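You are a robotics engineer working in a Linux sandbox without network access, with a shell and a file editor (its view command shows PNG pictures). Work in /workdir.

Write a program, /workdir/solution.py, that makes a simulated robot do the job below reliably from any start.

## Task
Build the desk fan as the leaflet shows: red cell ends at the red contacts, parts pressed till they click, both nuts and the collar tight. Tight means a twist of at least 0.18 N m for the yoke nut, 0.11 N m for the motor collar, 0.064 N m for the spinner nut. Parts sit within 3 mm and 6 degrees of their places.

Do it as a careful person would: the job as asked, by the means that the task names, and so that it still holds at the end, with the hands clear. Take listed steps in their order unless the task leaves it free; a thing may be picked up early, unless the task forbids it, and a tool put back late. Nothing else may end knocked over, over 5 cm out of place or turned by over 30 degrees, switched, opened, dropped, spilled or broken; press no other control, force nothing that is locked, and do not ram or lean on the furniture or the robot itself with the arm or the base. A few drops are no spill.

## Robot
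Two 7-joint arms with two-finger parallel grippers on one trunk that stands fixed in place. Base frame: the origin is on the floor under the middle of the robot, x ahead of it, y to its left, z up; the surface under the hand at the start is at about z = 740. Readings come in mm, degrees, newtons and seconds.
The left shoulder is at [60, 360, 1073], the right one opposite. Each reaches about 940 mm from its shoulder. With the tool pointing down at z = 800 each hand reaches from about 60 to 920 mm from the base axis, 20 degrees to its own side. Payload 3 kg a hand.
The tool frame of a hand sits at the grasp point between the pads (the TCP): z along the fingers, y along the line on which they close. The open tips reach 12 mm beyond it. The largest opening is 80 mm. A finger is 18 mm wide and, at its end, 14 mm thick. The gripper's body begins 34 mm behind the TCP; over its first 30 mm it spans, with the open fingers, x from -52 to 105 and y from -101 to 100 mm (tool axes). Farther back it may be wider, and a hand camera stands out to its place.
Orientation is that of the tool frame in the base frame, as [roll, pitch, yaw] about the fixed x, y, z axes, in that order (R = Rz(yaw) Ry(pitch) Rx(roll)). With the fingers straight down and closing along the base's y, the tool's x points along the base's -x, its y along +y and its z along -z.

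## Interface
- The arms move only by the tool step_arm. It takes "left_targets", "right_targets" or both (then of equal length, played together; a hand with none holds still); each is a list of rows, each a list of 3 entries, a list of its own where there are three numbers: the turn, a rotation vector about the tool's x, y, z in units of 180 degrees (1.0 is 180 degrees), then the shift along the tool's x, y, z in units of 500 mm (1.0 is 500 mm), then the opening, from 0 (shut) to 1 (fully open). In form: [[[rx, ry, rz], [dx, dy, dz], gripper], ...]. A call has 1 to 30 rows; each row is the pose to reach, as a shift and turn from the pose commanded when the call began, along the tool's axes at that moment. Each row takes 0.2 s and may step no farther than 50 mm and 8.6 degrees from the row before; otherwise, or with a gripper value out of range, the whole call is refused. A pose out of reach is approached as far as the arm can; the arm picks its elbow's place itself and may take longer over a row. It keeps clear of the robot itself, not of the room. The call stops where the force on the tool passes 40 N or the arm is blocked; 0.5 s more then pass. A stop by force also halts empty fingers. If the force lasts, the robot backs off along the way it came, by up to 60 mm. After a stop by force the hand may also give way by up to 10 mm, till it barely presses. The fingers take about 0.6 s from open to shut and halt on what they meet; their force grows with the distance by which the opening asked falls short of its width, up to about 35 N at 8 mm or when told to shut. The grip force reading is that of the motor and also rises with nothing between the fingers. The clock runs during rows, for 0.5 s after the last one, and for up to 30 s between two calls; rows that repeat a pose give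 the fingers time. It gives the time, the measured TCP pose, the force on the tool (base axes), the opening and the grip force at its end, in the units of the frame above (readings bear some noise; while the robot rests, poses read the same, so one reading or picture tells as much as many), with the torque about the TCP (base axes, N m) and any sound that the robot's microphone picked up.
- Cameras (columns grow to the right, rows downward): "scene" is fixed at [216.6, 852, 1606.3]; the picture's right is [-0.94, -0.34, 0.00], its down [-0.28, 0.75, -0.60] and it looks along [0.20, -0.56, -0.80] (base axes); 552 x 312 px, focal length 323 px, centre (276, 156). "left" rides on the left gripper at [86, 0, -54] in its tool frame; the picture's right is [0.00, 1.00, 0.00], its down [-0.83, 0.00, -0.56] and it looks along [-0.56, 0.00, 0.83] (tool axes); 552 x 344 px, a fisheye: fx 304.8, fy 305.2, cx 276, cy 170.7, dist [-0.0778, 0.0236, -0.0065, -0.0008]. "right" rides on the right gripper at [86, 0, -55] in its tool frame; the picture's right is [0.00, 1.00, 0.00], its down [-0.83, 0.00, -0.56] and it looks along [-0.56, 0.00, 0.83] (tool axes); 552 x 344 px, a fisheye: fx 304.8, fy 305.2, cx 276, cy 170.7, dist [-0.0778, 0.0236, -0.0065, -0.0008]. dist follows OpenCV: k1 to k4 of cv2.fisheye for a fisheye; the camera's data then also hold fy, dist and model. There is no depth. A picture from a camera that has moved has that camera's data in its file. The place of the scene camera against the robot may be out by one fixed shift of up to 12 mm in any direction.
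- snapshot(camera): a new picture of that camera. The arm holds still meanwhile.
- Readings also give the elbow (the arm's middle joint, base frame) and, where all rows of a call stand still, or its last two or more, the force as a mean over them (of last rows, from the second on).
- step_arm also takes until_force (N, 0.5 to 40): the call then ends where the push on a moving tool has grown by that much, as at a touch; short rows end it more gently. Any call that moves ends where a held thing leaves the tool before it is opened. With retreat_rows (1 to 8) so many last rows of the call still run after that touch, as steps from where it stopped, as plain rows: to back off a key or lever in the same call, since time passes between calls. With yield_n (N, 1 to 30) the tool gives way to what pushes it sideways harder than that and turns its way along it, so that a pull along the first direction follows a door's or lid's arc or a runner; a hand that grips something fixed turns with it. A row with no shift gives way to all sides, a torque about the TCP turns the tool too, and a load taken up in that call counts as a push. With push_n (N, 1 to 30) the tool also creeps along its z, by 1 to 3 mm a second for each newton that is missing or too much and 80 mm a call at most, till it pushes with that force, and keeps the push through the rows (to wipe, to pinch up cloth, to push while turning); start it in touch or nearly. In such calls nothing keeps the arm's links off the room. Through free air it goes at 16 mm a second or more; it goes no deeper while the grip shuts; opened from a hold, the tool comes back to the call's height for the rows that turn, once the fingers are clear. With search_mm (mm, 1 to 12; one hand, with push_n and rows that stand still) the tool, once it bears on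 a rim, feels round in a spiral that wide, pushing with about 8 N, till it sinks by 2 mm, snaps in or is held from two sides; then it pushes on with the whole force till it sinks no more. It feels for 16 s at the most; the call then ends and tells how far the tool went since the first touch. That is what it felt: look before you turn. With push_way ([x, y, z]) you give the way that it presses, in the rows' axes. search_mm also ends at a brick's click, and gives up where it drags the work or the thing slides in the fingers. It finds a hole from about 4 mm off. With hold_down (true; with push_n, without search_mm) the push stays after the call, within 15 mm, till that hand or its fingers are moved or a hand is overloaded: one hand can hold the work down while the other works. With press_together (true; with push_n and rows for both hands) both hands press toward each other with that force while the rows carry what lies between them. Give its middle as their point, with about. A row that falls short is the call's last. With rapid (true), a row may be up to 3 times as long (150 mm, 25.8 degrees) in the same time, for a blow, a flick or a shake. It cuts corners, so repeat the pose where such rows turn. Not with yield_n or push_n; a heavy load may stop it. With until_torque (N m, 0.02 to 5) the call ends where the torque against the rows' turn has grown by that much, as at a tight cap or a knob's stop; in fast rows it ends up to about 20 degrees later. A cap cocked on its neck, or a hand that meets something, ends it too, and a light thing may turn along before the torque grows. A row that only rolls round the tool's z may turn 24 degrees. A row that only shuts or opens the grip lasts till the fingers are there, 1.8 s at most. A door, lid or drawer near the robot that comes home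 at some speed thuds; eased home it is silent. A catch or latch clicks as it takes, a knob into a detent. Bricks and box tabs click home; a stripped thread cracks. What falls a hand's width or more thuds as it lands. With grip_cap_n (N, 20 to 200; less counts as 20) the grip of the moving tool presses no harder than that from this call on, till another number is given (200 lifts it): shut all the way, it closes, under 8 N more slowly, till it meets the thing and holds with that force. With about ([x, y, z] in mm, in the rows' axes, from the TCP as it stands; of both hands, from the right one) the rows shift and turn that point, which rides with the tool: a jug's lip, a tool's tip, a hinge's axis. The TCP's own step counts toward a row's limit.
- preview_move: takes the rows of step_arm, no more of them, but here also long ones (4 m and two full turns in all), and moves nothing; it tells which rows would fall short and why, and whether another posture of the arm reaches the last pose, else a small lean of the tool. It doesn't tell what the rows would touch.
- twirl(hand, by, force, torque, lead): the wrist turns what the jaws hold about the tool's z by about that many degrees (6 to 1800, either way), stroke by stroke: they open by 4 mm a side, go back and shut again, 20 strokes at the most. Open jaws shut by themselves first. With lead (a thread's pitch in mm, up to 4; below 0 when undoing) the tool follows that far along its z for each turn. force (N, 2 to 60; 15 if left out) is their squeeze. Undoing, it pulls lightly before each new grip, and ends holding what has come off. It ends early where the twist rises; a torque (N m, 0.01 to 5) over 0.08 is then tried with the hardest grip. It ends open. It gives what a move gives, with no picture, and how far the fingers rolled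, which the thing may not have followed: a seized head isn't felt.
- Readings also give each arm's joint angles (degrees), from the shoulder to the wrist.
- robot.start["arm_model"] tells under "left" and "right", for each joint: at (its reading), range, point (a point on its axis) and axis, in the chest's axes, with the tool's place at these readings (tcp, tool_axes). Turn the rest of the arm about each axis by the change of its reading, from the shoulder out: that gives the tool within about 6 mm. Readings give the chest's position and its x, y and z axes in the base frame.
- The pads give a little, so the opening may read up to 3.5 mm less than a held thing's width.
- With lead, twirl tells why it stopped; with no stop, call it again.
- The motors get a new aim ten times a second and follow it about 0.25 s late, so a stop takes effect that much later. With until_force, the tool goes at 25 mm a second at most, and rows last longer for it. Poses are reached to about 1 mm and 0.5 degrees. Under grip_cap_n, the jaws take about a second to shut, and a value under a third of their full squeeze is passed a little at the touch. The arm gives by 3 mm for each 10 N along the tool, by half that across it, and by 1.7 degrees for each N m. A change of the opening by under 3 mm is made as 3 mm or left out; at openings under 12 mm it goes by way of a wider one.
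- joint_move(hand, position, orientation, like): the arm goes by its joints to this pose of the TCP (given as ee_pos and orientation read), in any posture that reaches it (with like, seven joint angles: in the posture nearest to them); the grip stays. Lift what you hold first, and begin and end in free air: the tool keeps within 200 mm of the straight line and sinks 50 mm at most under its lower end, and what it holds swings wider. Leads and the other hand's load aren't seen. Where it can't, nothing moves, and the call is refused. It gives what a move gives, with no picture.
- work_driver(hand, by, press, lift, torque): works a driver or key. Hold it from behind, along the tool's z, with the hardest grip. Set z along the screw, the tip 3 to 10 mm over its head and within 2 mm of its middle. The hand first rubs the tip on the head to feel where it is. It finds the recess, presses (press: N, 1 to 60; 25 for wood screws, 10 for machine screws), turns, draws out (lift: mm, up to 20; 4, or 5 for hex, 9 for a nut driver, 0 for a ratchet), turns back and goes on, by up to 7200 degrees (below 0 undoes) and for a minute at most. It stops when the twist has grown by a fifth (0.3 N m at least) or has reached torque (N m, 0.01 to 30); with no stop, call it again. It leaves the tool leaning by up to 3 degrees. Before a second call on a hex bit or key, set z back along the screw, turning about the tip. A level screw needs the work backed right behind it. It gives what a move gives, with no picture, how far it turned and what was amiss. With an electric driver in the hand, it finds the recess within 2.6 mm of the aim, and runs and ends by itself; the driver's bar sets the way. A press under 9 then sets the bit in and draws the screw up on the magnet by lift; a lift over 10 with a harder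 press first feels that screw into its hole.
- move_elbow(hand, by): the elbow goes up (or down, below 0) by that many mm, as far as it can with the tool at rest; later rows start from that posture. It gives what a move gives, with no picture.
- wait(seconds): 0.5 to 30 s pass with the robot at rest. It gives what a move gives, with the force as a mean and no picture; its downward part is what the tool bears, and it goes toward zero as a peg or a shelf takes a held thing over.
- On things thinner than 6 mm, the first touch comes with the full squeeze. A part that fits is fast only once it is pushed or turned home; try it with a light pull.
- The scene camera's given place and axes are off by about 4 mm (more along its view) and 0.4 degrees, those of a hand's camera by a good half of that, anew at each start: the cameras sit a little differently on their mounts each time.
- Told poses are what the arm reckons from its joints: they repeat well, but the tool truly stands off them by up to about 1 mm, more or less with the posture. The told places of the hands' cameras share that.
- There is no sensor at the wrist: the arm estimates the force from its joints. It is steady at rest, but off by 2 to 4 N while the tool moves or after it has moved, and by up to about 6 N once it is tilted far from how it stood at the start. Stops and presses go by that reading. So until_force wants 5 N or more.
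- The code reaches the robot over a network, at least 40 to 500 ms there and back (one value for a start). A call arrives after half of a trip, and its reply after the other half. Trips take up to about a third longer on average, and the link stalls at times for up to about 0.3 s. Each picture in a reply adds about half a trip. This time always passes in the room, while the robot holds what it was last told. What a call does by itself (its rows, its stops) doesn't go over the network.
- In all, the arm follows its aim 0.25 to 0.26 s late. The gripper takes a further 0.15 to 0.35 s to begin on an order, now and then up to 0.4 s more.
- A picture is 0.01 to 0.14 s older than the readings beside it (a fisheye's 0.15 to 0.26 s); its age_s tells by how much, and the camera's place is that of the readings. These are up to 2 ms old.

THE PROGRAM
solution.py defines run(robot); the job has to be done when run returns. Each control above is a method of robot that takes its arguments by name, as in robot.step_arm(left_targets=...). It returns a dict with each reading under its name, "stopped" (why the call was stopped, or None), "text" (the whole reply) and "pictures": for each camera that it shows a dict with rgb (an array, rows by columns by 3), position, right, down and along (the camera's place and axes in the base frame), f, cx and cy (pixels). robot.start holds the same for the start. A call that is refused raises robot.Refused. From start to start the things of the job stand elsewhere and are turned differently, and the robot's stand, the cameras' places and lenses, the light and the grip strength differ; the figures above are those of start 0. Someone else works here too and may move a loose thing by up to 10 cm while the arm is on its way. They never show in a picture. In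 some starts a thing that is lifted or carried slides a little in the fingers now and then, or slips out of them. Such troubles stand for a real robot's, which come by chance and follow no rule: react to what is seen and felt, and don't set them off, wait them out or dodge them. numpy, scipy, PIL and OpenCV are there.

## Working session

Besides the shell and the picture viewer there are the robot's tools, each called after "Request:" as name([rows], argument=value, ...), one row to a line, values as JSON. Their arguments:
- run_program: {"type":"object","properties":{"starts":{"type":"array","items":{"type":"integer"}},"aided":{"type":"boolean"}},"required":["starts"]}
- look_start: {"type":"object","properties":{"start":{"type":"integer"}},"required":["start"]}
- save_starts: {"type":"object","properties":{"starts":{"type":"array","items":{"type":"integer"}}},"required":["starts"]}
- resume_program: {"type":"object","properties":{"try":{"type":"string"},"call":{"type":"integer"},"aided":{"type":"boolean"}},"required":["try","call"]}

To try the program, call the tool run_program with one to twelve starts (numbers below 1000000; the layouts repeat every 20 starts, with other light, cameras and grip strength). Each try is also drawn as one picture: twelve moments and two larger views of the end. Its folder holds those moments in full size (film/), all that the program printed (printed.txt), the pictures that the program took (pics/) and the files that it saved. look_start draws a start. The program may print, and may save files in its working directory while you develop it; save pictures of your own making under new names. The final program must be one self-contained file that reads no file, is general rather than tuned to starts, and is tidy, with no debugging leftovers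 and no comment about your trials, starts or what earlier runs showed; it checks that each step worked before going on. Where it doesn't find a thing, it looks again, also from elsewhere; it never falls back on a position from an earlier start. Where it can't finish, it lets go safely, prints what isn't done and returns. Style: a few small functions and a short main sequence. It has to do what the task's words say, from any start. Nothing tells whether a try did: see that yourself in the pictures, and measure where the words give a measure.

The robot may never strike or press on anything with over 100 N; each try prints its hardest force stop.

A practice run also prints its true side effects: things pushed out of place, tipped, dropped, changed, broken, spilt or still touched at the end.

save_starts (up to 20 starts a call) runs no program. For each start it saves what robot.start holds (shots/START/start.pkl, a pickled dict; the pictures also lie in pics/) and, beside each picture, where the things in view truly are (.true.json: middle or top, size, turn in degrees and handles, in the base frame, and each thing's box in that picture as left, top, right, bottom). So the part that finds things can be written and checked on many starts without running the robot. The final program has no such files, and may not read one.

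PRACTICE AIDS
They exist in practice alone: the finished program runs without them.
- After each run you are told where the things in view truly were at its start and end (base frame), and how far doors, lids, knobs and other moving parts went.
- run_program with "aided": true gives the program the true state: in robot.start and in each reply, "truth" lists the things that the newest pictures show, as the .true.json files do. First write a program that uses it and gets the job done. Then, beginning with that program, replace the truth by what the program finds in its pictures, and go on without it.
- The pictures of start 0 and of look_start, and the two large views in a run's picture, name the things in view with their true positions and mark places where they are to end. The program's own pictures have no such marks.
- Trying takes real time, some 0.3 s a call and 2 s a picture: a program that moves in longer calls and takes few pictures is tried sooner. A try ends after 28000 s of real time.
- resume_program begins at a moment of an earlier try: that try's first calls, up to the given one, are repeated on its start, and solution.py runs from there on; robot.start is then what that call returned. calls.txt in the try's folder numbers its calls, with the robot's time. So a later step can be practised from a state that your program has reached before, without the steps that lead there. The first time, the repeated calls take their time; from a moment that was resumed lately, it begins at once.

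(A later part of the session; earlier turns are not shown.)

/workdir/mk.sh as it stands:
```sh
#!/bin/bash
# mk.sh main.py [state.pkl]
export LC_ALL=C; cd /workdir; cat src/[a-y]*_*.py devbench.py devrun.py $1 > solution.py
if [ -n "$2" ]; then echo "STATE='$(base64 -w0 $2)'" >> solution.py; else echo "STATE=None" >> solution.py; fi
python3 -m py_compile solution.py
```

```bash
cd /workdir && cat src/g_work.py src/h_job.py src/z_main.py
```

```text
# ---------------------------------------------------------------- looking

def measure(bench, part, views, freedom, least=0.0, starts=(), reaches=(10, 6, 4, 3, 2), loyalty=1.0, **options):
    """Corrects a part's pose from pictures, beginning at that pose and at other starts.

    The fit that shows most of the part's edges and paints counts. Returns its score, which has to reach the least.
    Paints fade in the hand's shadow, so clear edges make up for them, and those of a held part are left out."""
    others = [thing.item for thing in bench.things([part, *part.riders]) if apart(thing.pose, part.pose) < 250]
    fits = []
    for start in (part.pose, *starts):
        motion, edges, length = fit(part.items(start), views, freedom, others, reaches=reaches, **options)
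        paint = paint_share(part.items(motion @ start), views, others) if part in bench.things() else 1
        bare = bare_share(part, motion @ start, views) if part in bench.things() and part.side and starts else 1
        merit = edges * np.sqrt(paint * length) * bare * (1 if fits else loyalty)
        fits.append((merit, edges * max(edges, np.sqrt(paint)), motion @ start))
    _, score, pose = max(fits, key=lambda entry: entry[0])
    check(score >= least * 0.9 ** bench.setbacks, f"the {part.name} is not where it should be")
    part.move_to(pose)
    return score


def leeway(part, spread, lift=0.0):
    """The freedom of a part that slides and turns on the table, or in all ways if it lies on something else.
    With lift, several views also tell its height."""
    loose = spread * part.is_aloft()
    return spread, spread, max(lift, loose), loose, loose, spread * (len(part.rests()) > 1)


def viewpoints(bench, hand, target, distance, yaws):
    """Tool poses from which a hand's camera looks at a point."""
    cloud = bench.cloud()
    for yaw in yaws:
        for tilt in (10, 25, -10, 40):
            tool = turn(z=hand.chain.bearing(shift(*target)) - hand.chain.sense * yaw) @ turn(y=tilt) @ DOWN
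            tool = shift(*(target - apply(tool, CAMERA + distance * GAZE))) @ tool
            if bench.can_stand(hand, raised(tool, -25), 80, cloud):
                yield tool
                break


def look_round(bench, hands, target, distance, count):
    """Pictures of a point from several sides, by the first of the hands that can take enough."""
    yaws = (0, 90, -90, 170, 45, -45) if count > 2 else (60, -40, 0, 120, -90)
    choices = [(hand, list(islice(viewpoints(bench, hand, target, far, yaws), count))) for far in (distance, distance + 50) for hand in hands]
    hand, tools = max(choices, key=lambda choice: min(len(choice[1]), 2 + count // 4))
    check(tools, "there is no room to look")
    views = []
    for tool in sorted(tools, key=lambda tool: hand.chain.posture(tool)[6]):
        bench.travel(hand, tool, 80)
        views.append(hand.look())
    return views


def survey(bench):
    """Looks over the whole table, each time from other places, and finds the foot and all loose things."""
    aside, views = np.array([(0, 0), (-35, 45), (20, -40)][bench.surveys % 3]), []
    bench.surveys += 1
    for hand, rows in ((bench.right, (-260, 0)), (bench.left, (250, 520))):
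        for y, way in zip(rows, (1, -1)):
            for x, tilt in ((370, 30), (520, 25), (670, 18))[::way]:
                tool = shift(*(x, y) + aside, HIGH) @ turn(y=tilt) @ DOWN
                if hand.chain.slack(hand.chain.posture(tool)) > 3:
                    bench.travel(hand, tool, 80)
                    views.append(hand.look())
    plan = Plan(views)
    bench.leaflet.pose = find_leaflet(plan)
    plan.area = plan.bound(bench.leaflet.pose)
    bench.spots = plan.grid[::12, ::12][ndimage.binary_erosion(plan.area, iterations=30)[::12, ::12]][:, :2]
    found = identify([part for part in bench.parts if part not in bench.foot.riders], plan)
    for part, pose in found.items():
        part.move_to(pose)
    cells = [pose for part, pose in found.items() if part.beds]
    if len(cells) == 2 and apart(*cells) < 50:
        bench.tray.pose = shift(*(cells[0] + cells[1])[:2, 3] / 2, TABLE) @ turn(z=heading(cells[0]))


def all_rests(part):
    """All ways in which a part may rest where it is."""
    middle = span(apply(part.pose, part.cloud))[0]
    return [shift(*(middle - span(apply(rest, part.cloud))[0])) @ rest for rest in part.rests()]


def calibrate(bench, hand, parts):
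    """Finds how a hand's camera sits on its mount, from one of some parts seen from all sides and from the fingers."""
    part = parts[bench.setbacks % len(parts)]
    check(part.pose is not None, f"the {part.name} was not found")
    views = look_round(bench, [hand], part.pose[:3, 3] + 15 * UP, 190, 4)
    loose = 2.5, 2.5, 2.5, 0.3, 0.3, 0.3
    measure(bench, part, views, leeway(part, 5), mount_freedom=loose, reaches=(16, 12, 8))
    measure(bench, part, views[::2], leeway(part, 3), starts=all_rests(part))
    measure(bench, part, views, leeway(part, 3), 0.55, mount_freedom=loose, reaches=(8, 6, 4, 3, 2, 2))
    hand.mount_error = inv(views[0].told) @ views[0].pose


def rim_clarity(part, pose, views):
    """How clearly the views show a part's rim at a pose. A middling value if none of them faces it."""
    clear = [np.full(6, 0.47)]
    for view in views:
        points, tangents = visible_edges([part.side.rim], pose, view, [(part.shape, pose)])
        sight = apply(inv(pose), view.eye) - points
        facing = np.abs(sight[:, 2]) > 0.3 * np.linalg.norm(sight, axis=1)
        if facing.any():
            clear.append(find_edges(view, apply(pose, points[facing]), tangents[facing] @ pose[:3, :3].T, 1.5)[1])
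    return np.concatenate(clear).mean()


def inspect(bench, part):
    """Looks closely at the foot or a loose part, to be sure that it is there and how it lies."""
    check(part.pose is not None, f"the {part.name} was not found")
    points = part.points()
    middle, size = (points.min(0) + points.max(0)) / 2, np.ptp(points, axis=0).max()
    views = look_round(bench, bench.hands, middle, 130 + size / 2, 3 if len(part.attitudes()) > 1 else 2)
    starts = likeliest(part, all_rests(part), views, 9, 8 if part.riders else 16)
    measure(bench, part, views, leeway(part, 5), 0.31, starts, reaches=(14, 9, 5, 3, 2))
    if part.tumbled and part.side and part.side.rim:
        ends = part.pose, part.pose @ shift(z=part.cloud[:, 2].max()) @ turn(y=180)
        part.pose = max(ends, key=lambda pose: rim_clarity(part, pose, views))
    measure(bench, part, views, leeway(part, 1, 0.5), reaches=(4, 3, 2))
    part.settle()


def follow_foot(bench, views, turned=0.0):
    """Finds the foot with all that is on it again, after it may have slid a little, or turned clockwise by up to
    the given angle. Returns how far it did turn."""
    foot, before = bench.foot, bench.foot.pose
    starts = [before @ turn(z=-angle) for angle in np.arange(6, turned + 3, 6)]
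    measure(bench, foot, views, leeway(foot, 3, 0.5 * (len(views) > 1)), 0.25, starts, reaches=(12, 8, 5, 3, 2))
    foot.settle()
    return heading(inv(foot.pose) @ before)


def regard(bench, hand, pushed=False):
    """Takes a picture and finds how the held part sits in the fingers now. It may have slid, and it may have swung
    round the pads if it hangs aside or was pushed against something."""
    part, view = hand.held, hand.look()
    part.pose, view.load = hand.pose @ hand.hold, ()
    pads, swings = hand.pose @ shift(z=2 if part.hangs else 8), part.hangs or pushed
    starts = [raised(part.pose, z) for z in (-4, 4)]
    starts += [pads @ turn(y=angle) @ inv(pads) @ part.pose for angle in (-12, -8, -4, 4, 8, 12) if swings]
    measure(bench, part, [view], (0.1, 0.2, 0.5, 0.1, 0.25 + 2 * swings, 0.1), 0.15, starts, loyalty=1.2, pivot=upright(pads))
    hand.hold = inv(hand.pose) @ part.pose
    view.load = hand.load()
    return view


# ---------------------------------------------------------------- taking and putting down

def pick(bench, part, move):
    hand, grip, part.pose = move.hand, inv(move.source) @ move.pick, move.source
    bench.travel(hand, raised(move.pick, 55), move.width + 2 * GAP)
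    from_above = hand.look()
    measure(bench, part, [from_above], leeway(part, 2), 0.25)
    tool = part.pose @ grip
    hand.approach(tool)
    check(apart(hand.pose, tool) < 2.5, f"the fingers met something on their way to the {part.name}")
    measure(bench, part, [from_above, hand.look()], leeway(part, 1, 0.5), reaches=(5, 3, 2))
    hand.grip(0)
    check((0.8 if move.home else 0.4) * move.width - 1 < hand.width < move.width + 2.5, f"the fingers missed the {part.name}")
    pivot = shift(*part.pose[:3, 3] - hand.pose[:3, 3]) @ upright(hand.pose)
    measure(bench, part, [hand.look()], np.multiply(leeway(part, 1, 1), (0.25, 1, 0.25, 1, 1, 1)), reaches=(6, 4, 3, 2), pivot=pivot)
    hand.held, hand.hold, hand.held_width = part, inv(hand.pose) @ part.pose, hand.width
    hand.way_back = move._replace(goal=part.pose, result=part.pose, home=False)
    hand.rise(30)


def release(hand):
    hand.held = None
    hand.go(hand.eased())
    hand.grip(max(hand.width + 7, 14))
    hand.rise(40)


def put_down(bench, move):
    hand, part = move.hand, move.hand.held
    tool = move.goal @ inv(hand.hold)
    tool = raised(tool, too_low(tool))
    bench.travel(hand, raised(tool, 25))
    hand.approach(tool)
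    part.pose = move.result
    release(hand)


def carry_off(bench, part, *avoid):
    """Sets a part on a free spot, far from the poses to avoid."""
    inspect(bench, part)
    move = next(bench.put_downs(part, part.pose, avoid=avoid), None)
    check(move, f"there is no way to move the {part.name} aside")
    pick(bench, part, move)
    put_down(bench, move)


def make_room(bench, part):
    """Moves away the loose thing that crowds a part most, or its seat if there is no room at that."""
    place = part.pose if bench.has_room_at_seat(part) else part.home

    def crowding(other):
        points = other.points()
        return (points[:, 2] - np.linalg.norm(points[:, :2] - place[:2, 3], axis=1) / 1.5).max()

    other = max(bench.things([part, bench.foot, *bench.foot.riders, *bench.fixtures]), key=crowding, default=None)
    check(other and apart(other.pose, place) < 220, f"there is no way to grip the {part.name}")
    carry_off(bench, other, part.pose, part.home)


def fetch(bench, part):
    """Takes a part with the left hand as it is needed, if need be by way of other places on the table."""
    for _ in range(7):
        inspect(bench, part)
        move = bench.has_room_at_seat(part) and bench.plan(part)
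        if not move:
            make_room(bench, part)
            continue
        pick(bench, part, move)
        if move.home:
            return move
        put_down(bench, move)
    raise Trouble(f"the {part.name} could not be brought to its seat")


# ---------------------------------------------------------------- mounting

ASIDES = (0, 0), (-0.8, 0), (0.8, 0), (0, 0.8), (0, -0.8), (0, 0), (-1.6, 0), (1.6, 0)


def line_up(bench, part, seat, aside, pushed):
    """Brings the held part to hover over its seat, or a little aside. Returns its pose on that seat."""
    hand, views = bench.left, []
    for height in (65, 15):
        bench.travel(hand, raised(part.onto.pose @ seat, part.entry + height) @ inv(hand.hold))
        views.append(regard(bench, hand, pushed))
    measure(bench, bench.foot, views, (0.5, 0.5, 0.2, 0, 0, 0.3), 0.25, reaches=(7, 5, 3, 2))
    goal = part.onto.pose @ seat
    hand.hover(shift(*upright(hand.pose)[:2, :2] @ aside, part.entry + 2) @ goal)
    return goal


def sink(bench, part, goal):
    """Lowers the hovering part with no more than a light push. Tells whether it went in."""
    hand, within = bench.left, 2 if part.thread else 3.5 if part.press else 5
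    gap = lambda: (hand.pose @ hand.hold - goal)[2, 3]
    hand.lower(raised(hand.aim, -gap() - (0 if part.short and part.press else 1 if part.hangs else 3)), 7)
    if part.hangs:
        regard(bench, hand)
    before = np.inf
    while not part.hangs and within < gap() < before - 0.8:
        before = gap()
        hand.push(9)
    log('  gap', part.name, gap(), (hand.pose @ hand.hold - goal)[:2, 3], lean(inv(goal) @ hand.pose @ hand.hold), hand.force, hand.clicks)
    return gap() <= within and lean(inv(goal) @ hand.pose @ hand.hold) < 3


def press(hand, part):
    """Pushes harder and harder until there is a click, and tells whether there was."""
    for force in range(12, part.press + 1, 6):
        hand.push(force)
        if hand.clicks:
            return True
    hand.rise(-2)
    return hand.clicks > 0


def set_in(bench, part, move):
    """Sets the held part on its seat, or on the start of its thread, and presses it home if the fingers can."""
    hand, seat, first_hold = bench.left, inv(part.onto.pose) @ move.goal, bench.left.hold
    hand.clicks = 0
    for attempt, aside in enumerate(ASIDES):
        goal = line_up(bench, part, seat, aside, pushed=attempt > 0)
        if not part.hangs and angle_between(first_hold, hand.hold) > 7:
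            break
        went_in = sink(bench, part, goal)
        if went_in and part.press and not part.short and not part.hangs:
            went_in = press(hand, part)
            log('  pressed', part.name, (hand.pose @ hand.hold - goal)[2, 3], hand.force, hand.clicks)
        if went_in or hand.clicks and part.press:
            part.pose, part.turned = goal if part.thread else raised(goal, -part.short), 0.0
            bench.foot.riders.append(part)
            release(hand)
            part.fast = part.press > 0 and hand.clicks > 0
            return
    raise Trouble(f"the {part.name} does not go in")


def check_seat(bench, part, condition, trouble):
    """A part that isn't on its seat as it should be counts as loose again, to be found and set in anew."""
    if not condition:
        bench.foot.riders.remove(part)
        part.tumbled = True
        raise Trouble(trouble)


def press_home(bench, part):
    """Presses a part that lies on its seat till it clicks: a wide one with the palm, others with the shut fingers."""
    hand, cloud = bench.left, bench.cloud([part])
    reach, opening, yaws, tilts = (-34.5, 60, ALONG_X, TILTS[:1]) if part.hangs else (12, 0, ANY_YAW, TILTS[:3])
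    spot = shift(*part.home[:2, 3], part.points()[:, 2].max() + reach)
    tools = [spot @ turn(z=heading(part.pose) + yaw) @ turn(y=tilt) @ DOWN for tilt in tilts for yaw in yaws]
    tools.sort(key=lambda tool: hand.chain.strain(tool) + 3 * angle_between(tool, upright(tool)) + angle_between(tool, hand.pose) / 10)
    tool = next((tool for tool in tools if bench.can_stand(hand, tool, opening, cloud)), None)
    check(tool is not None, f"there is no room to press the {part.name}")
    bench.travel(hand, raised(tool, part.short + 15), opening)
    hand.lower(raised(tool, -2), 7)
    log('  touch', part.name, hand.pose[2, 3] - tool[2, 3], hand.force, hand.clicks)
    part.fast = hand.pose[2, 3] - tool[2, 3] < part.short + 5 and press(hand, part)
    log('  pressed', part.name, hand.pose[2, 3] - tool[2, 3], hand.force, hand.clicks)
    hand.rise(60)
    check_seat(bench, part, part.fast, f"the {part.name} did not click")


def stroke_window(bench, hand, part, opening):
    """The tool pose and the angle of the longest stroke for which there is room round a nut."""
    cloud, angles = bench.cloud([part]), np.arange(0, 360, 2)
    tools = [raised(part.home, part.thread.grip) @ DOWN @ turn(z=angle) for angle in angles]
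    free = np.array([comes_down(raised(tool, -2.5), opening, cloud) for tool in tools])
    for stroke in (70, 46, 26, 22):
        room_for = ndimage.minimum_filter1d(free, stroke // 2 + 4, mode="wrap")
        middles = [tools[k] for k in np.flatnonzero(room_for & np.roll(room_for, 1) | room_for & (stroke < 26))]
        middles = [tool for tool in middles if hand.chain.strain(tool) < np.inf]
        for middle in sorted(middles, key=hand.chain.strain):
            ends = [middle @ turn(z=side * stroke / 2) for side in SIDES]
            if all(bench.can_stand(hand, end, opening, cloud) for end in ends):
                return ends[0], stroke
    raise Trouble(f"there is no room to turn the {part.name}")


def turn_nut(bench, part, twists, warily):
    """Turns a nut by up to six strokes, pushing as it turns, and notes the twist after each. Where the nut may be
    tight, the foot may have turned along, so the hand lifts off at once. Returns the last stroke's angle."""
    hand, thread, width = bench.left, part.thread, part.grips[0][1]
    opening = width + 9
    start, widest = stroke_window(bench, hand, part, opening)
    bench.travel(hand, raised(start, 70), opening)
    check(hand.approach(start), f"the fingers met something on their way to the {part.name}")
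    for count in range(1, 7):
        angle = min(widest, 26 if warily else max(26, 360 * (thread.turns - part.turned)))
        hand.play([hand.aim] * 5 + rolls(hand.aim, angle), 0, push_n=thread.push)
        check(abs(hand.width - width) < 4, f"the fingers missed the {part.name}")
        part.turned += angle / 360
        twists.append(hand.torque[2])
        log('  stroke', count, angle, 'Tz', twists[-1], twists[-1] - np.median(twists), 'z', hand.pose[2, 3] - start[2, 3], hand.force, hand.width)
        eased = hand.eased()
        if warily or count == 6 or part.turned > thread.turns - 0.2 or twists[-1] > np.median(twists) + 0.2:
            break
        back = rolls(eased, -angle)
        back += between(back[-1], start)
        hand.play([eased] * 2 + back, [0] + [opening] * (len(back) + 1))
    hand.play([eased] * 2, [0, opening])
    hand.rise(70, rest=2)
    return angle


def tighten(bench, part):
    """Screws a nut down its whole thread, and on till two strokes in a row show that it is tight: by their twist,
    or by turning the pressed foot along."""
    twists, proofs = [], 0
    for _ in range(45):
        angle = turn_nut(bench, part, twists, warily=proofs > 0)
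        view = bench.left.look()
        slip = follow_foot(bench, [view], angle + 6)
        proofs = proofs + 1 if slip > 3 or twists[-1] > np.median(twists) + part.thread.twist + 0.2 else 0
        measure(bench, part, [view], (0, 0, 2, 0, 0, 0), reaches=(6, 4, 3, 2))
        log('  height', (part.pose - part.home)[2, 3], part.turned, slip, proofs); truth(part.name, 'foot')
        if proofs >= 2 and part.turned > part.thread.turns:
            check((part.pose - part.home)[2, 3] < 2, f"the {part.name} is tight before it is down")
            part.pose, part.fast = part.home, True
            return
    raise Trouble(f"the {part.name} does not get tight")


def confirm(bench, part):
    """Looks at the fan as it is now, to follow the foot and to see that a part that is still free is on its seat."""
    target = np.r_[bench.foot.pose[:2, 3], bench.foot.points()[:, 2].max() - 25]
    views = look_round(bench, [bench.left], target, 185, 2)
    follow_foot(bench, views)
    if not part.fast:
        height = part.pose[2, 3]
        score = measure(bench, part, views, (1, 1, 1, 0, 0, 1.0 * (part.spins != ANY_YAW)), reaches=(5, 3, 2))
        off = (part.pose - part.home)[:3, 3]
        log('  seat', part.name, off, round(wrap(heading(inv(part.home) @ part.pose), 180), 1))
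        check_seat(bench, part, score > 0.22 and np.hypot(*off[:2]) < 2.2 and off[2] < part.short + 2.5, f"the {part.name} is not on its seat")
        part.pose = at_height(part.pose, height)


def mount(bench, part):
    if not bench.foot.riders and not bench.foot_is_handy():
        carry_off(bench, bench.foot, bench.foot.pose)
        inspect(bench, bench.foot)
    elif bench.setbacks:
        inspect(bench, bench.foot)
    part.tumbled |= bench.setbacks > 2
    if part not in bench.foot.riders:
        set_in(bench, part, fetch(bench, part))
    if part.press and not part.fast:
        press_home(bench, part)
    confirm(bench, part)
    if part.thread and not part.fast:
        tighten(bench, part)
        confirm(bench, part)


# ---------------------------------------------------------------- the job

def let_go(bench):
    """Puts back what a hand holds, and lifts the hands off the work."""
    for hand in bench.hands:
        hand.aim = hand.eased() if hand.force[2] < 4 else hand.aim
        if hand.held:
            hand.grip(0)
            hand.rise(45)
            put_down(bench, hand.way_back)
        elif hand not in bench.parked:
            release(hand)


def insist(bench, step, *things):
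    """Does a step. After a setback it lets go, looks over the table anew and tries again."""
    for bench.setbacks in range(7):
        try:
            if bench.setbacks:
                let_go(bench)
                survey(bench)
            return step(bench, *things)
        except (Trouble, bench.left.robot.Refused) as trouble:
            print(f"Setback: {trouble}")
    raise Trouble("too many setbacks")


def find_all(bench):
    if not bench.setbacks:
        survey(bench)
    missing = [part.name for part in bench.parts if part.pose is None]
    check(not missing or bench.setbacks > 1, f"not found: {', '.join(missing)}")


def run(robot):
    bench = Bench(robot)
    to_do = bench.parts[1:]
    try:
        insist(bench, find_all)
        insist(bench, calibrate, bench.right, bench.named("guard", "cover", "foot"))
        insist(bench, calibrate, bench.left, bench.named("foot"))
        insist(bench, find_all)
        while to_do:
            insist(bench, mount, to_do[0])
            to_do.pop(0)
    except Trouble:
        print("Not done:", ", ".join(part.name for part in to_do))
    for step in (let_go, lambda bench: bench.park(bench.left)):
        with suppress(Trouble, robot.Refused):
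            step(bench)
```

```bash
cd /workdir && ./mk.sh full.py && cat full.py devbench.py devrun.py | head -150
```

```text
def run(robot):
    b=begin(robot,STATE)
    try:
        if not STATE:
            insist(b,find_all);insist(b,calibrate,b.right,b.named('guard','cover','foot'));insist(b,calibrate,b.left,b.named('foot'));insist(b,find_all)
        for part in b.parts[1:]:
            if part not in b.foot.riders or (part.thread or part.press) and not part.fast:
                insist(b,mount,part)
        save_state(b,'done')
    except Trouble as t: print('Not done from',part.name if 'part' in dir() else 'start',t)
    except Exception: log(traceback.format_exc());print('crash')
    for step in (let_go, lambda bench: bench.park(bench.left)):
        with suppress(Trouble, robot.Refused): step(b)
    finish()
# dev only: truth -> poses
TRUTH={'desk fan foot':'foot','steel weight':'weight','teal yoke':'yoke','teal rotor':'rotor','green cell':'cell','control board':'board','foot cover':'cover','teal button':'button','speed knob':'knob','yoke nut':'yoke nut','fan drum':'drum','pivot cap':'cap','fan motor':'motor','motor collar':'collar','spinner nut':'spinner nut','fan guard':'guard','hub cap':'badge'}
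def truth_poses(part,t):
    c=t['centre'];H=part.cloud[:,2].max()
    if part.name=='cell': return [shift(*c)@turn(z=t['yaw'])@turn(x=-90)]
    if part.lying and t['tilt']>45:
        off=0 if part.name=='board' else 90
        return [part.rested(shift(*c)@turn(z=t['yaw']+off+k)@turn(x=s*part.lying[0])@shift(z=-H/2)) for s,k in (((1,0),(-1,0)) if part.name=='board' else ((1,0),))]
    return [shift(c[0],c[1],TABLE)@turn(z=t['yaw']+(90 if part.name=='cap' else 0))]
def set_truth(bench,things):
    for name in set(t['name'] for t in things):
        ts=[t for t in things if t['name']==name];ps=[p for p in bench.parts if p.name==TRUTH.get(name,'badge')]
        for p,t in zip(ps,ts): p.pose=truth_poses(p,t)[0]

# ================= dev harness
import pickle,os,time,traceback
np.set_printoptions(precision=1,suppress=True,linewidth=200)
LOG=open('log.txt','w',buffering=1)
DETAIL=open('detail.txt','w',buffering=1)
def log(*a): print(*[f'{x:.2f}' if isinstance(x,float) else x for x in a],file=LOG)
class Spy:
    def __init__(s,robot,n=0): s.r=robot;s.start=robot.start;s.Refused=robot.Refused;s.n=n;s.truth={};s.clock=0;s.note(robot.start);s.verbose=False
    def note(s,rep):
        s.fresh=rep.get('truth',[]);names=set(t['name'] for t in rep.get('truth',[]))
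        for n in names: s.truth[n]=[t for t in rep['truth'] if t['name']==n]
    def __getattr__(s,k):
        def f(**kw):
            rep=getattr(s.r,k)(**kw);s.n+=1;s.note(rep);s.clock=rep.get('clock',s.clock)
            extra={a:b for a,b in rep.items() if not a.startswith(('left_','right_','chest','left joints','right joints','stops so')) and a not in('text','pictures','truth','clock','arm_model','taken') and b is not None and not a.startswith('stopped in')}
            if 'stopped' in extra: extra['stopped']=extra['stopped'][11:].split('; the comm')[0].replace('the force on the tool changed by as much as was asked','touch')
            for sd in('left','right'):
                if (sd+'_targets' in kw or kw.get('hand')==sd) and sd+'_ee_pos' in rep:
                    print(s.n,s.clock,k,sd[0],len(kw.get(sd+'_targets',[])),{a:b for a,b in kw.items() if 'targets' not in a and a not in('push_way','hand','like','position','orientation')} or '',rep[sd+'_ee_pos'],rep[sd+'_orientation'],'F',rep[sd+'_ft_force'],'T',rep[sd+'_torque'],'w',rep[sd+'_gripper_width'],rep[sd+'_gripper_force'],extra or '',file=DETAIL)
            if extra.get('stopped','').endswith('touch') and len(extra)==1: extra=None
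            if extra: log('   #',s.n,k,extra)
            return rep
        return f
def overlay(view,items,centre,size,out=400,others=()):
    c=view.project(np.array(centre,float));h=size/2*305/np.linalg.norm(view.eye-centre);s=out/(2*h)
    M=np.array([[s,0,out/2-s*c[0]],[0,s,out/2-s*c[1]]])
    im=cv2.warpAffine(view.rgb,M,(out,out),flags=cv2.INTER_CUBIC).clip(0,255).astype(np.uint8)
    for k,(shape,pose) in enumerate(items):
        P,_=visible_edges(shape,pose,view,[it for j,it in enumerate(items) if j!=k]+list(others))
        for u in (view.project(apply(pose,P))*s+M[:,2]):
            cv2.circle(im,(int(round(u[0])),int(round(u[1]))),1,[(255,0,255),(255,255,0),(0,255,255)][k%3],-1)
    return im
_fit=fit;FITS=[]
_look=Hand.look
def look(self):
    p=self.listen(self.robot.snapshot(camera=self.side))['pictures'][self.side];p=dict(p,tool=self.pose,width=self.width)
    v=View(p,self.mount_error,self.load());v.n=SPY.n;v.meta={k:x for k,x in p.items() if k!='rgb'};v.meta['mount']=self.mount_error;v.meta['side']=self.side
    v.meta['parts']=[(q.name,q.pose,q in BENCH.foot.riders) for q in BENCH.parts];v.meta['held']=(self.held and BENCH.parts.index(self.held),self.hold)
    v.meta['truth']=SPY.fresh
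    META[SPY.n]=v.meta;cv2.imwrite(f'p{SPY.n:04d}.png',p['rgb'][:,:,::-1])
    return v
Hand.look=look;META={}
_measure=measure
def measure(bench,part,views,freedom,*a,**o):
    import sys
    who=sys._getframe(1).f_code.co_name;b=part.pose;t=time.time()
    least=a[0] if a else o.pop('least',0);keep=[(p,p.pose) for p in (part,*part.riders)]
    sh=_measure(bench,part,views,freedom,0,*a[1:],**o);d=part.pose
    pv=o.get('pivot');pv=shift(*b[:3,3]) if pv is None else pv;m=inv(pv)@d@inv(b)@pv
    log('  fit',who,views[0].n,part.name,len(part.riders) or '','share',float(sh),'moved',m[:3,3],rotvec(m),f'z{part.rested(d)[2,3]-d[2,3]:+.1f}' if freedom[2] and who in('pick','inspect','follow_foot','line_up') and part is not bench.left.held else '',f'{time.time()-t:.0f}s' if time.time()-t>3 else '',err(part,views[-1]))
    for v in views: FITS.append((v.n,[(bench.parts.index(p),p.pose) for p in (part,*part.riders)],sh))
    if sh<least*.9**bench.setbacks:
        for p,q in keep: p.pose=q
        raise Trouble(f"the {part.name} is not where it should be")
    return sh
def centre(part,pose=None):
    c=(part.cloud.min(0)+part.cloud.max(0))/2;return apply(part.pose if pose is None else pose,c)
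def err(part,view):
    ts=[t for t in view.meta['truth'] if TRUTH.get(t['name'])==part.name]
    if not ts: return ''
    c=centre(part);t=min(ts,key=lambda t:np.linalg.norm(c-t['centre']))
    return f"err {c-t['centre']}"+(f" y{wrap(heading(part.pose)-t['yaw'],90):.1f}" if part.spins!=ANY_YAW else '')+(f" tilt{t['tilt']}" if t['tilt'] else '')
_print=print
def print(*a,**k):
    if not k: log('!!',*a)
    _print(*a,**k)
_fetch,_pick,_mount=fetch,pick,mount
def pick(b,part,move,*a):
    tl=lambda T:round(np.degrees(np.arcsin(T[2,0])))
    log(' pick',part.name,move.hand.side,'tilt',tl(move.pick),tl(move.goal@inv(move.source)@move.pick),'stage',part.stage(move.source),'home' if move.home else move.goal[:2,3]);_pick(b,part,move,*a);log('   width',move.hand.width)
def mount(b,part):
    save_state(b,'before '+part.name)
    try: _mount(b,part)
    except Trouble: log(traceback.format_exc().splitlines()[-7:-1:2] if 0 else '');raise
HK=('aim','opening','mount_error','hold','held_width','clicks','pose','joints','width','force','torque')
def save_state(bench,name):
    ix=lambda p:p and bench.parts.index(p)
    st=dict(n=SPY.n,start={k:v for k,v in START.items() if k!='pictures'},parts=[p.pose for p in bench.parts],fast=[(p.fast,p.tumbled,p.turned) for p in bench.parts],riders=[ix(p) for p in bench.foot.riders],fix=[f.pose for f in bench.fixtures],spots=bench.spots,
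      surveys=bench.surveys,hands=[({k:getattr(h,k) for k in HK},ix(h.held),h in bench.parked) for h in bench.hands])
    pickle.dump(st,open(f'state{SPY.n}.pkl','wb'));log('== state',name,'call',SPY.n,'t',float(SPY.clock))
    pickle.dump((META,FITS),open('meta.pkl','wb'))
def restore(b,st):
    for p,a in zip(b.parts,st['parts']): p.pose=a
    for p,a in zip(b.parts,st['fast']): p.fast,p.tumbled,p.turned=a if isinstance(a,tuple) else (a,False,0)
    b.foot.riders=[b.parts[k] for k in st['riders']]
    for f,a in zip(b.fixtures,st['fix']): f.pose=a
    b.spots,b.surveys=st['spots'],st['surveys']
    for h,(d,held,parked) in zip(b.hands,st['hands']):
        h.__dict__.update(d);h.held=held and b.parts[held]
        if parked: b.parked.add(h)
def begin(robot,state=None):
    global SPY,BENCH,START
    st=state and pickle.loads(__import__('base64').b64decode(state))
    SPY=Spy(robot,st['n'] if st else 0)
    if st: SPY.start=st['start']
    START=SPY.start;BENCH=b=Bench(SPY)
    if st: restore(b,st)
    return b
def finish():
    pickle.dump((META,FITS),open('meta.pkl','wb'));log('end call',SPY.n,'t',float(SPY.clock))
def tell(hand,goal,what=''):
    e=(hand.pose-goal)[:3,3];log('  ',what,'off',e,'rot',rotvec(hand.pose@inv(goal)),'F',hand.force,'T',np.round(hand.torque*100),'w',hand.width)

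def truth(*names):
    log('   truth',[(TRUTH.get(n,n),t['centre'],t['yaw'],t['tilt']) for n,ts in SPY.truth.items() if TRUTH.get(n) in names for t in ts])
```

Request:
run_program(starts=[100,101,102,103,104,105,106,107], aided=true)

```text
start 100: the program ran to its end; ended at 3038 s after 1450 calls; force stops 0; side effects: none; picture: runs/041_start100/film.png
truly, at the start (base frame, mm): desk fan foot middle [671.0, 236.0, 769.0], turned -29.0 degrees; steel weight middle [466.0, 548.0, 750.0], turned -88.0 degrees; teal yoke middle [490.0, 665.0, 789.0], turned -174.0 degrees; teal rotor middle [456.0, 71.0, 752.0], turned -137.0 degrees; green cell middle [488.0, 293.0, 754.0], turned -99.0 degrees; green cell middle [481.0, 249.0, 754.0], turned -99.0 degrees; control board middle [369.0, 415.0, 746.0], turned -86.0 degrees; foot cover middle [473.0, 422.0, 755.0], turned -87.0 degrees; teal button middle [545.0, 264.0, 745.0], turned -16.0 degrees; speed knob middle [482.0, -157.0, 746.0], turned -42.0 degrees; yoke nut middle [465.0, -60.0, 749.0], turned -65.0 degrees; fan drum middle [644.0, 464.0, 774.0], turned -86.0 degrees; pivot cap middle [425.0, -170.0, 747.0], turned -72.0 degrees; pivot cap middle [853.0, -89.0, 747.0], turned 9.0 degrees; fan motor middle [540.0, -201.0, 756.0], turned 69.0 degrees; motor collar middle [686.0, -213.0, 750.0], turned 22.0 degrees
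truly, at the end (base frame, mm): desk fan foot middle [667.0, 229.0, 769.0], turned -147.0 degrees; teal yoke middle [667.0, 229.0, 819.0], turned 31.0 degrees; teal rotor middle [668.0, 225.0, 855.0], turned -170.0 degrees; foot cover middle [667.0, 229.0, 767.0], turned -147.0 degrees; speed knob middle [628.0, 255.0, 777.0], turned -131.0 degrees; fan drum middle [667.0, 229.0, 840.0], turned -149.0 degrees; pivot cap middle [737.0, 272.0, 866.0], turned -149.0 degrees; pivot cap middle [597.0, 186.0, 866.0], turned -149.0 degrees; motor collar middle [667.0, 229.0, 830.0], turned -111.0 degrees; fan guard middle [667.0, 229.0, 882.0], turned -76.0 degrees; hub cap middle [668.0, 229.0, 894.0], turned -54.0 degrees; cell cradle middle [440.0, -880.0, 744.0], turned -90.0 degrees
Setback: not found: cell
Setback: not found: cell
Setback: not found: cell
Setback: not found: cell
Setback: the cell was not found
Setback: the yoke nut slipped out of the fingers

start 101: the program ran to its end; ended at 2666 s after 1383 calls; force stops 0; side effects: none; picture: runs/041_start101/film.png
truly, at the start (base frame, mm): desk fan foot middle [532.0, 109.0, 769.0], turned -79.0 degrees; steel weight middle [312.0, 521.0, 750.0], turned 59.0 degrees; teal yoke middle [580.0, 492.0, 789.0], turned 168.0 degrees; teal rotor middle [359.0, -51.0, 752.0], turned -14.0 degrees; green cell middle [402.0, 211.0, 754.0], turned -88.0 degrees; green cell middle [403.0, 167.0, 754.0], turned -88.0 degrees; control board middle [305.0, 197.0, 746.0], turned -141.0 degrees; foot cover middle [364.0, 338.0, 755.0], turned -82.0 degrees; teal button middle [649.0, 185.0, 745.0], turned 97.0 degrees; speed knob middle [356.0, 89.0, 746.0], turned 100.0 degrees; yoke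 nut middle [423.0, -165.0, 749.0], turned 86.0 degrees; fan drum middle [560.0, 326.0, 774.0], turned -89.0 degrees; pivot cap middle [645.0, -203.0, 747.0], turned 174.0 degrees; pivot cap middle [594.0, -246.0, 747.0], turned 25.0 degrees; fan motor middle [725.0, -122.0, 756.0], turned -158.0 degrees; motor collar middle [543.0, -336.0, 750.0], turned -3.0 degrees
truly, at the end (base frame, mm): teal yoke middle [540.0, 110.0, 819.0], turned 4.0 degrees; teal rotor middle [540.0, 114.0, 855.0], turned 5.0 degrees; foot cover middle [540.0, 110.0, 767.0], turned -176.0 degrees; fan drum middle [540.0, 110.0, 840.0], turned 4.0 degrees; pivot cap middle [458.0, 105.0, 866.0], turned 4.0 degrees; pivot cap middle [622.0, 116.0, 866.0], turned 4.0 degrees; motor collar middle [540.0, 110.0, 830.0], turned -108.0 degrees; fan guard middle [540.0, 110.0, 882.0], turned -76.0 degrees; hub cap middle [540.0, 110.0, 894.0], turned -135.0 degrees
Setback: not found: cell
Setback: not found: cell
Setback: the drum is not where it should be
Setback: the guard slipped out of the fingers

start 102: the program ran to its end; ended at 3076 s after 1311 calls; force stops 0; side effects: none; picture: runs/041_start102/film.png
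truly, at the start (base frame, mm): desk fan foot middle [665.0, 184.0, 769.0], turned -93.0 degrees; steel weight middle [479.0, 553.0, 750.0], turned -89.0 degrees; teal yoke middle [697.0, 544.0, 789.0], turned 170.0 degrees; teal rotor middle [515.0, -3.0, 752.0], turned -93.0 degrees; green cell middle [455.0, 251.0, 754.0], turned -72.0 degrees; green cell middle [469.0, 209.0, 754.0], turned -72.0 degrees; control board middle [495.0, 130.0, 746.0], turned -21.0 degrees; foot cover middle [506.0, 386.0, 755.0], turned -95.0 degrees; teal button middle [792.0, 151.0, 745.0], turned -25.0 degrees; speed knob middle [473.0, -98.0, 746.0], turned 104.0 degrees; yoke nut middle [554.0, -121.0, 749.0], turned -19.0 degrees; fan drum middle [691.0, 386.0, 774.0], turned -90.0 degrees; pivot cap middle [618.0, -268.0, 747.0], turned -110.0 degrees; pivot cap middle [756.0, -152.0, 747.0], turned -165.0 degrees; fan motor middle [464.0, -230.0, 756.0], turned -30.0 degrees; motor collar middle [661.0, -171.0, 750.0], turned 53.0 degrees
truly, at the end (base frame, mm): teal yoke middle [683.0, 186.0, 819.0], turned -47.0 degrees; teal rotor middle [687.0, 184.0, 855.0], turned -124.0 degrees; foot cover middle [683.0, 186.0, 767.0], turned 131.0 degrees; fan drum middle [683.0, 186.0, 840.0], turned 133.0 degrees; pivot cap middle [628.0, 246.0, 866.0], turned -47.0 degrees; pivot cap middle [739.0, 126.0, 866.0], turned -48.0 degrees; motor collar middle [683.0, 186.0, 830.0], turned 5.0 degrees; fan guard middle [683.0, 186.0, 882.0], turned -47.0 degrees; hub cap middle [683.0, 186.0, 893.0], turned -153.0 degrees
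Setback: not found: cell
Setback: the cell is not where it should be

start 103: the program ran to its end; ended at 1535 s after 705 calls; force stops 0; side effects: none; picture: runs/041_start103/film.png
truly, at the start (base frame, mm): desk fan foot middle [504.0, 164.0, 769.0], turned 8.0 degrees; steel weight middle [302.0, 548.0, 750.0], turned -128.0 degrees; teal yoke middle [458.0, 582.0, 789.0], turned 154.0 degrees; teal rotor middle [347.0, -25.0, 752.0], turned -89.0 degrees; green cell middle [316.0, 241.0, 754.0], turned -69.0 degrees; green cell middle [331.0, 200.0, 754.0], turned -69.0 degrees; control board middle [266.0, -133.0, 746.0], turned -60.0 degrees; foot cover middle [301.0, 405.0, 755.0], turned 1.0 degrees; teal button middle [330.0, 134.0, 745.0], turned 76.0 degrees; speed knob middle [290.0, -224.0, 746.0], turned -161.0 degrees; yoke nut middle [376.0, -171.0, 749.0], turned -21.0 degrees; fan drum middle [499.0, 368.0, 774.0], turned -71.0 degrees; pivot cap middle [441.0, -301.0, 747.0], turned 33.0 degrees; pivot cap middle [505.0, -119.0, 747.0], turned -121.0 degrees; fan motor middle [655.0, -118.0, 756.0], turned -43.0 degrees; motor collar middle [450.0, -135.0, 750.0], turned -90.0 degrees
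truly, at the end (base frame, mm): desk fan foot middle [505.0, 164.0, 769.0], turned 8.0 degrees; teal yoke middle [515.0, 184.0, 827.0], turned 174.0 degrees; teal rotor middle [347.0, -25.0, 752.0], turned -89.0 degrees; foot cover middle [505.0, 164.0, 767.0], turned 7.0 degrees; teal button middle [492.0, 118.0, 776.0], turned 98.0 degrees; speed knob middle [530.0, 122.0, 777.0], turned -108.0 degrees; yoke nut middle [376.0, -171.0, 749.0], turned -21.0 degrees; fan drum middle [562.0, 590.0, 774.0], turned -71.0 degrees; pivot cap middle [441.0, -301.0, 747.0], turned 33.0 degrees; pivot cap middle [505.0, -119.0, 747.0], turned -121.0 degrees; fan motor middle [655.0, -118.0, 756.0], turned -43.0 degrees; motor collar middle [450.0, -135.0, 750.0], turned -90.0 degrees; spinner nut middle [247.0, 93.0, 746.0], turned 68.0 degrees; fan guard middle [586.0, -34.0, 752.0], turned -84.0 degrees; hub cap middle [554.0, -158.0, 746.0], turned 175.0 degrees; cell cradle middle [290.0, -930.0, 744.0], turned -90.0 degrees
Setback: not found: cell
Setback: the foot is not where it should be
Setback: the foot is not where it should be
Setback: the yoke is not on its seat
Setback: the yoke is not where it should be
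Setback: the arm did not get there
Setback: the yoke is not where it should be
Setback: the yoke is not where it should be
Not done from yoke too many setbacks

start 104: the program ran to its end; ended at 2761 s after 1250 calls; force stops 0; side effects: none; picture: runs/041_start104/film.png
truly, at the start (base frame, mm): desk fan foot middle [467.0, 167.0, 769.0], turned -106.0 degrees; steel weight middle [284.0, 614.0, 750.0], turned -20.0 degrees; teal yoke middle [526.0, 613.0, 789.0], turned 117.0 degrees; teal rotor middle [277.0, 32.0, 752.0], turned -90.0 degrees; green cell middle [306.0, 263.0, 754.0], turned -104.0 degrees; green cell middle [296.0, 220.0, 754.0], turned -104.0 degrees; control board middle [224.0, 164.0, 746.0], turned 92.0 degrees; foot cover middle [339.0, 454.0, 755.0], turned -10.0 degrees; teal button middle [360.0, 201.0, 745.0], turned 84.0 degrees; speed knob middle [298.0, -205.0, 746.0], turned 62.0 degrees; yoke nut middle [347.0, -129.0, 749.0], turned 47.0 degrees; fan drum middle [527.0, 376.0, 774.0], turned -173.0 degrees; pivot cap middle [247.0, -230.0, 747.0], turned 156.0 degrees; pivot cap middle [351.0, -279.0, 747.0], turned -155.0 degrees; fan motor middle [628.0, -290.0, 756.0], turned -86.0 degrees; motor collar middle [456.0, -144.0, 750.0], turned -65.0 degrees
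truly, at the end (base frame, mm): teal yoke middle [460.0, 169.0, 819.0], turned -15.0 degrees; teal rotor middle [464.0, 170.0, 855.0], turned -75.0 degrees; foot cover middle [460.0, 169.0, 767.0], turned 165.0 degrees; fan drum middle [460.0, 169.0, 840.0], turned -15.0 degrees; pivot cap middle [381.0, 191.0, 866.0], turned 164.0 degrees; pivot cap middle [539.0, 147.0, 866.0], turned 164.0 degrees; motor collar middle [460.0, 169.0, 830.0], turned -111.0 degrees; fan guard middle [460.0, 169.0, 882.0], turned -75.0 degrees; hub cap middle [460.0, 169.0, 893.0], turned 107.0 degrees; cell cradle middle [290.0, -930.0, 744.0], turned -90.0 degrees

start 105: the program ran to its end; ended at 2581 s after 1219 calls; force stops 0; side effects: none; picture: runs/041_start105/film.png
truly, at the start (base frame, mm): desk fan foot middle [624.0, 113.0, 769.0], turned -109.0 degrees; steel weight middle [419.0, 497.0, 750.0], turned -123.0 degrees; teal yoke middle [562.0, 504.0, 789.0], turned 49.0 degrees; teal rotor middle [494.0, -66.0, 752.0], turned -92.0 degrees; green cell middle [428.0, 212.0, 754.0], turned -107.0 degrees; green cell middle [415.0, 170.0, 754.0], turned -107.0 degrees; control board middle [492.0, 107.0, 746.0], turned -174.0 degrees; foot cover middle [470.0, 335.0, 755.0], turned -90.0 degrees; teal button middle [382.0, 49.0, 745.0], turned 148.0 degrees; speed knob middle [458.0, 35.0, 746.0], turned -92.0 degrees; yoke nut middle [511.0, -230.0, 749.0], turned 92.0 degrees; fan drum middle [635.0, 307.0, 774.0], turned -91.0 degrees; pivot cap middle [681.0, -259.0, 747.0], turned 138.0 degrees; pivot cap middle [594.0, -255.0, 747.0], turned -142.0 degrees; fan motor middle [659.0, -340.0, 756.0], turned -96.0 degrees; motor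 collar middle [591.0, -186.0, 750.0], turned -100.0 degrees
truly, at the end (base frame, mm): desk fan foot middle [622.0, 110.0, 769.0], turned -132.0 degrees; teal yoke middle [621.0, 110.0, 819.0], turned -132.0 degrees; teal rotor middle [494.0, -66.0, 752.0], turned -92.0 degrees; foot cover middle [622.0, 110.0, 767.0], turned -132.0 degrees; teal button middle [601.0, 154.0, 776.0], turned 151.0 degrees; speed knob middle [576.0, 125.0, 777.0], turned -111.0 degrees; yoke nut middle [622.0, 110.0, 791.0], turned 80.0 degrees; fan drum middle [621.0, 110.0, 840.0], turned 48.0 degrees; pivot cap middle [676.0, 171.0, 866.0], turned -132.0 degrees; pivot cap middle [567.0, 48.0, 866.0], turned 48.0 degrees; fan motor middle [449.0, 138.0, 756.0], turned 17.0 degrees; motor collar middle [591.0, -186.0, 750.0], turned -100.0 degrees; spinner nut middle [427.0, -213.0, 746.0], turned -65.0 degrees; fan guard middle [645.0, -65.0, 752.0], turned -90.0 degrees; hub cap middle [761.0, -251.0, 746.0], turned -151.0 degrees
Setback: not found: cell
Setback: not found: cell
Setback: the cell is not where it should be
Setback: the cover is not where it should be
Setback: the drum slipped out of the fingers
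Setback: the motor slipped out of the fingers
Setback: the motor is not where it should be
Setback: the motor is not where it should be
Setback: there is no room to look
Setback: there is no room to look
Setback: there is no room to look
Setback: there is no room to look
Not done from motor too many setbacks

start 106: the program ran to its end; ended at 3030 s after 1393 calls; force stops 0; side effects: none; picture: runs/041_start106/film.png
truly, at the start (base frame, mm): desk fan foot middle [507.0, 186.0, 769.0], turned 4.0 degrees; steel weight middle [534.0, 633.0, 750.0], turned 33.0 degrees; teal yoke middle [318.0, 576.0, 789.0], turned 136.0 degrees; teal rotor middle [351.0, -26.0, 752.0], turned -86.0 degrees; green cell middle [340.0, 213.0, 754.0], turned -51.0 degrees; green cell middle [367.0, 178.0, 754.0], turned -51.0 degrees; control board middle [270.0, -148.0, 746.0], turned 121.0 degrees; foot cover middle [293.0, 345.0, 755.0], turned -86.0 degrees; teal button middle [321.0, 123.0, 745.0], turned -60.0 degrees; speed knob middle [244.0, 171.0, 746.0], turned 63.0 degrees; yoke nut middle [335.0, -178.0, 749.0], turned -169.0 degrees; fan drum middle [506.0, 375.0, 774.0], turned 16.0 degrees; pivot cap middle [578.0, 6.0, 747.0], turned -148.0 degrees; pivot cap middle [443.0, -334.0, 747.0], turned 85.0 degrees; fan motor middle [500.0, -74.0, 756.0], turned -175.0 degrees; motor collar middle [488.0, -225.0, 750.0], turned 63.0 degrees
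truly, at the end (base frame, mm): teal yoke middle [508.0, 201.0, 819.0], turned 86.0 degrees; teal rotor middle [511.0, 203.0, 855.0], turned -60.0 degrees; foot cover middle [507.0, 202.0, 767.0], turned -94.0 degrees; speed knob middle [462.0, 186.0, 777.0], turned -32.0 degrees; fan drum middle [508.0, 201.0, 840.0], turned -94.0 degrees; pivot cap middle [514.0, 283.0, 866.0], turned -94.0 degrees; pivot cap middle [502.0, 119.0, 866.0], turned -95.0 degrees; motor collar middle [508.0, 201.0, 830.0], turned 29.0 degrees; fan guard middle [508.0, 201.0, 882.0], turned -79.0 degrees; hub cap middle [508.0, 201.0, 893.0], turned -134.0 degrees; cell cradle middle [290.0, -930.0, 744.0], turned -90.0 degrees
Setback: not found: cell
Setback: not found: cell
Setback: the yoke does not go in

start 107: the program ran to its end; ended at 2875 s after 1441 calls; force stops 0; side effects: none; picture: runs/041_start107/film.png
truly, at the start (base frame, mm): desk fan foot middle [623.0, 126.0, 769.0], turned -176.0 degrees; steel weight middle [495.0, 572.0, 750.0], turned -138.0 degrees; teal yoke middle [643.0, 564.0, 789.0], turned 14.0 degrees; teal rotor middle [467.0, -74.0, 752.0], turned 6.0 degrees; green cell middle [413.0, 225.0, 754.0], turned -93.0 degrees; green cell middle [411.0, 181.0, 754.0], turned -93.0 degrees; control board middle [458.0, 105.0, 746.0], turned 176.0 degrees; foot cover middle [445.0, 373.0, 755.0], turned -86.0 degrees; teal button middle [469.0, 144.0, 745.0], turned -39.0 degrees; speed knob middle [394.0, 83.0, 746.0], turned -66.0 degrees; yoke nut middle [579.0, -199.0, 749.0], turned 55.0 degrees; fan drum middle [638.0, 348.0, 774.0], turned -97.0 degrees; pivot cap middle [758.0, -191.0, 747.0], turned -72.0 degrees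; pivot cap middle [757.0, -293.0, 747.0], turned -178.0 degrees; fan motor middle [661.0, -201.0, 756.0], turned -70.0 degrees; motor collar middle [535.0, -320.0, 750.0], turned -140.0 degrees
truly, at the end (base frame, mm): desk fan foot middle [627.0, 121.0, 769.0], turned 70.0 degrees; teal yoke middle [627.0, 121.0, 819.0], turned -111.0 degrees; teal rotor middle [628.0, 125.0, 855.0], turned -15.0 degrees; foot cover middle [627.0, 121.0, 767.0], turned 70.0 degrees; fan drum middle [627.0, 121.0, 840.0], turned 69.0 degrees; pivot cap middle [597.0, 45.0, 866.0], turned 69.0 degrees; pivot cap middle [657.0, 198.0, 866.0], turned 68.0 degrees; motor collar middle [627.0, 121.0, 830.0], turned 154.0 degrees; fan guard middle [627.0, 121.0, 882.0], turned -63.0 degrees; hub cap middle [627.0, 121.0, 893.0], turned 74.0 degrees
Setback: not found: cell
Setback: not found: cell
Setback: the fingers missed the cover
Setback: the drum does not go in
```

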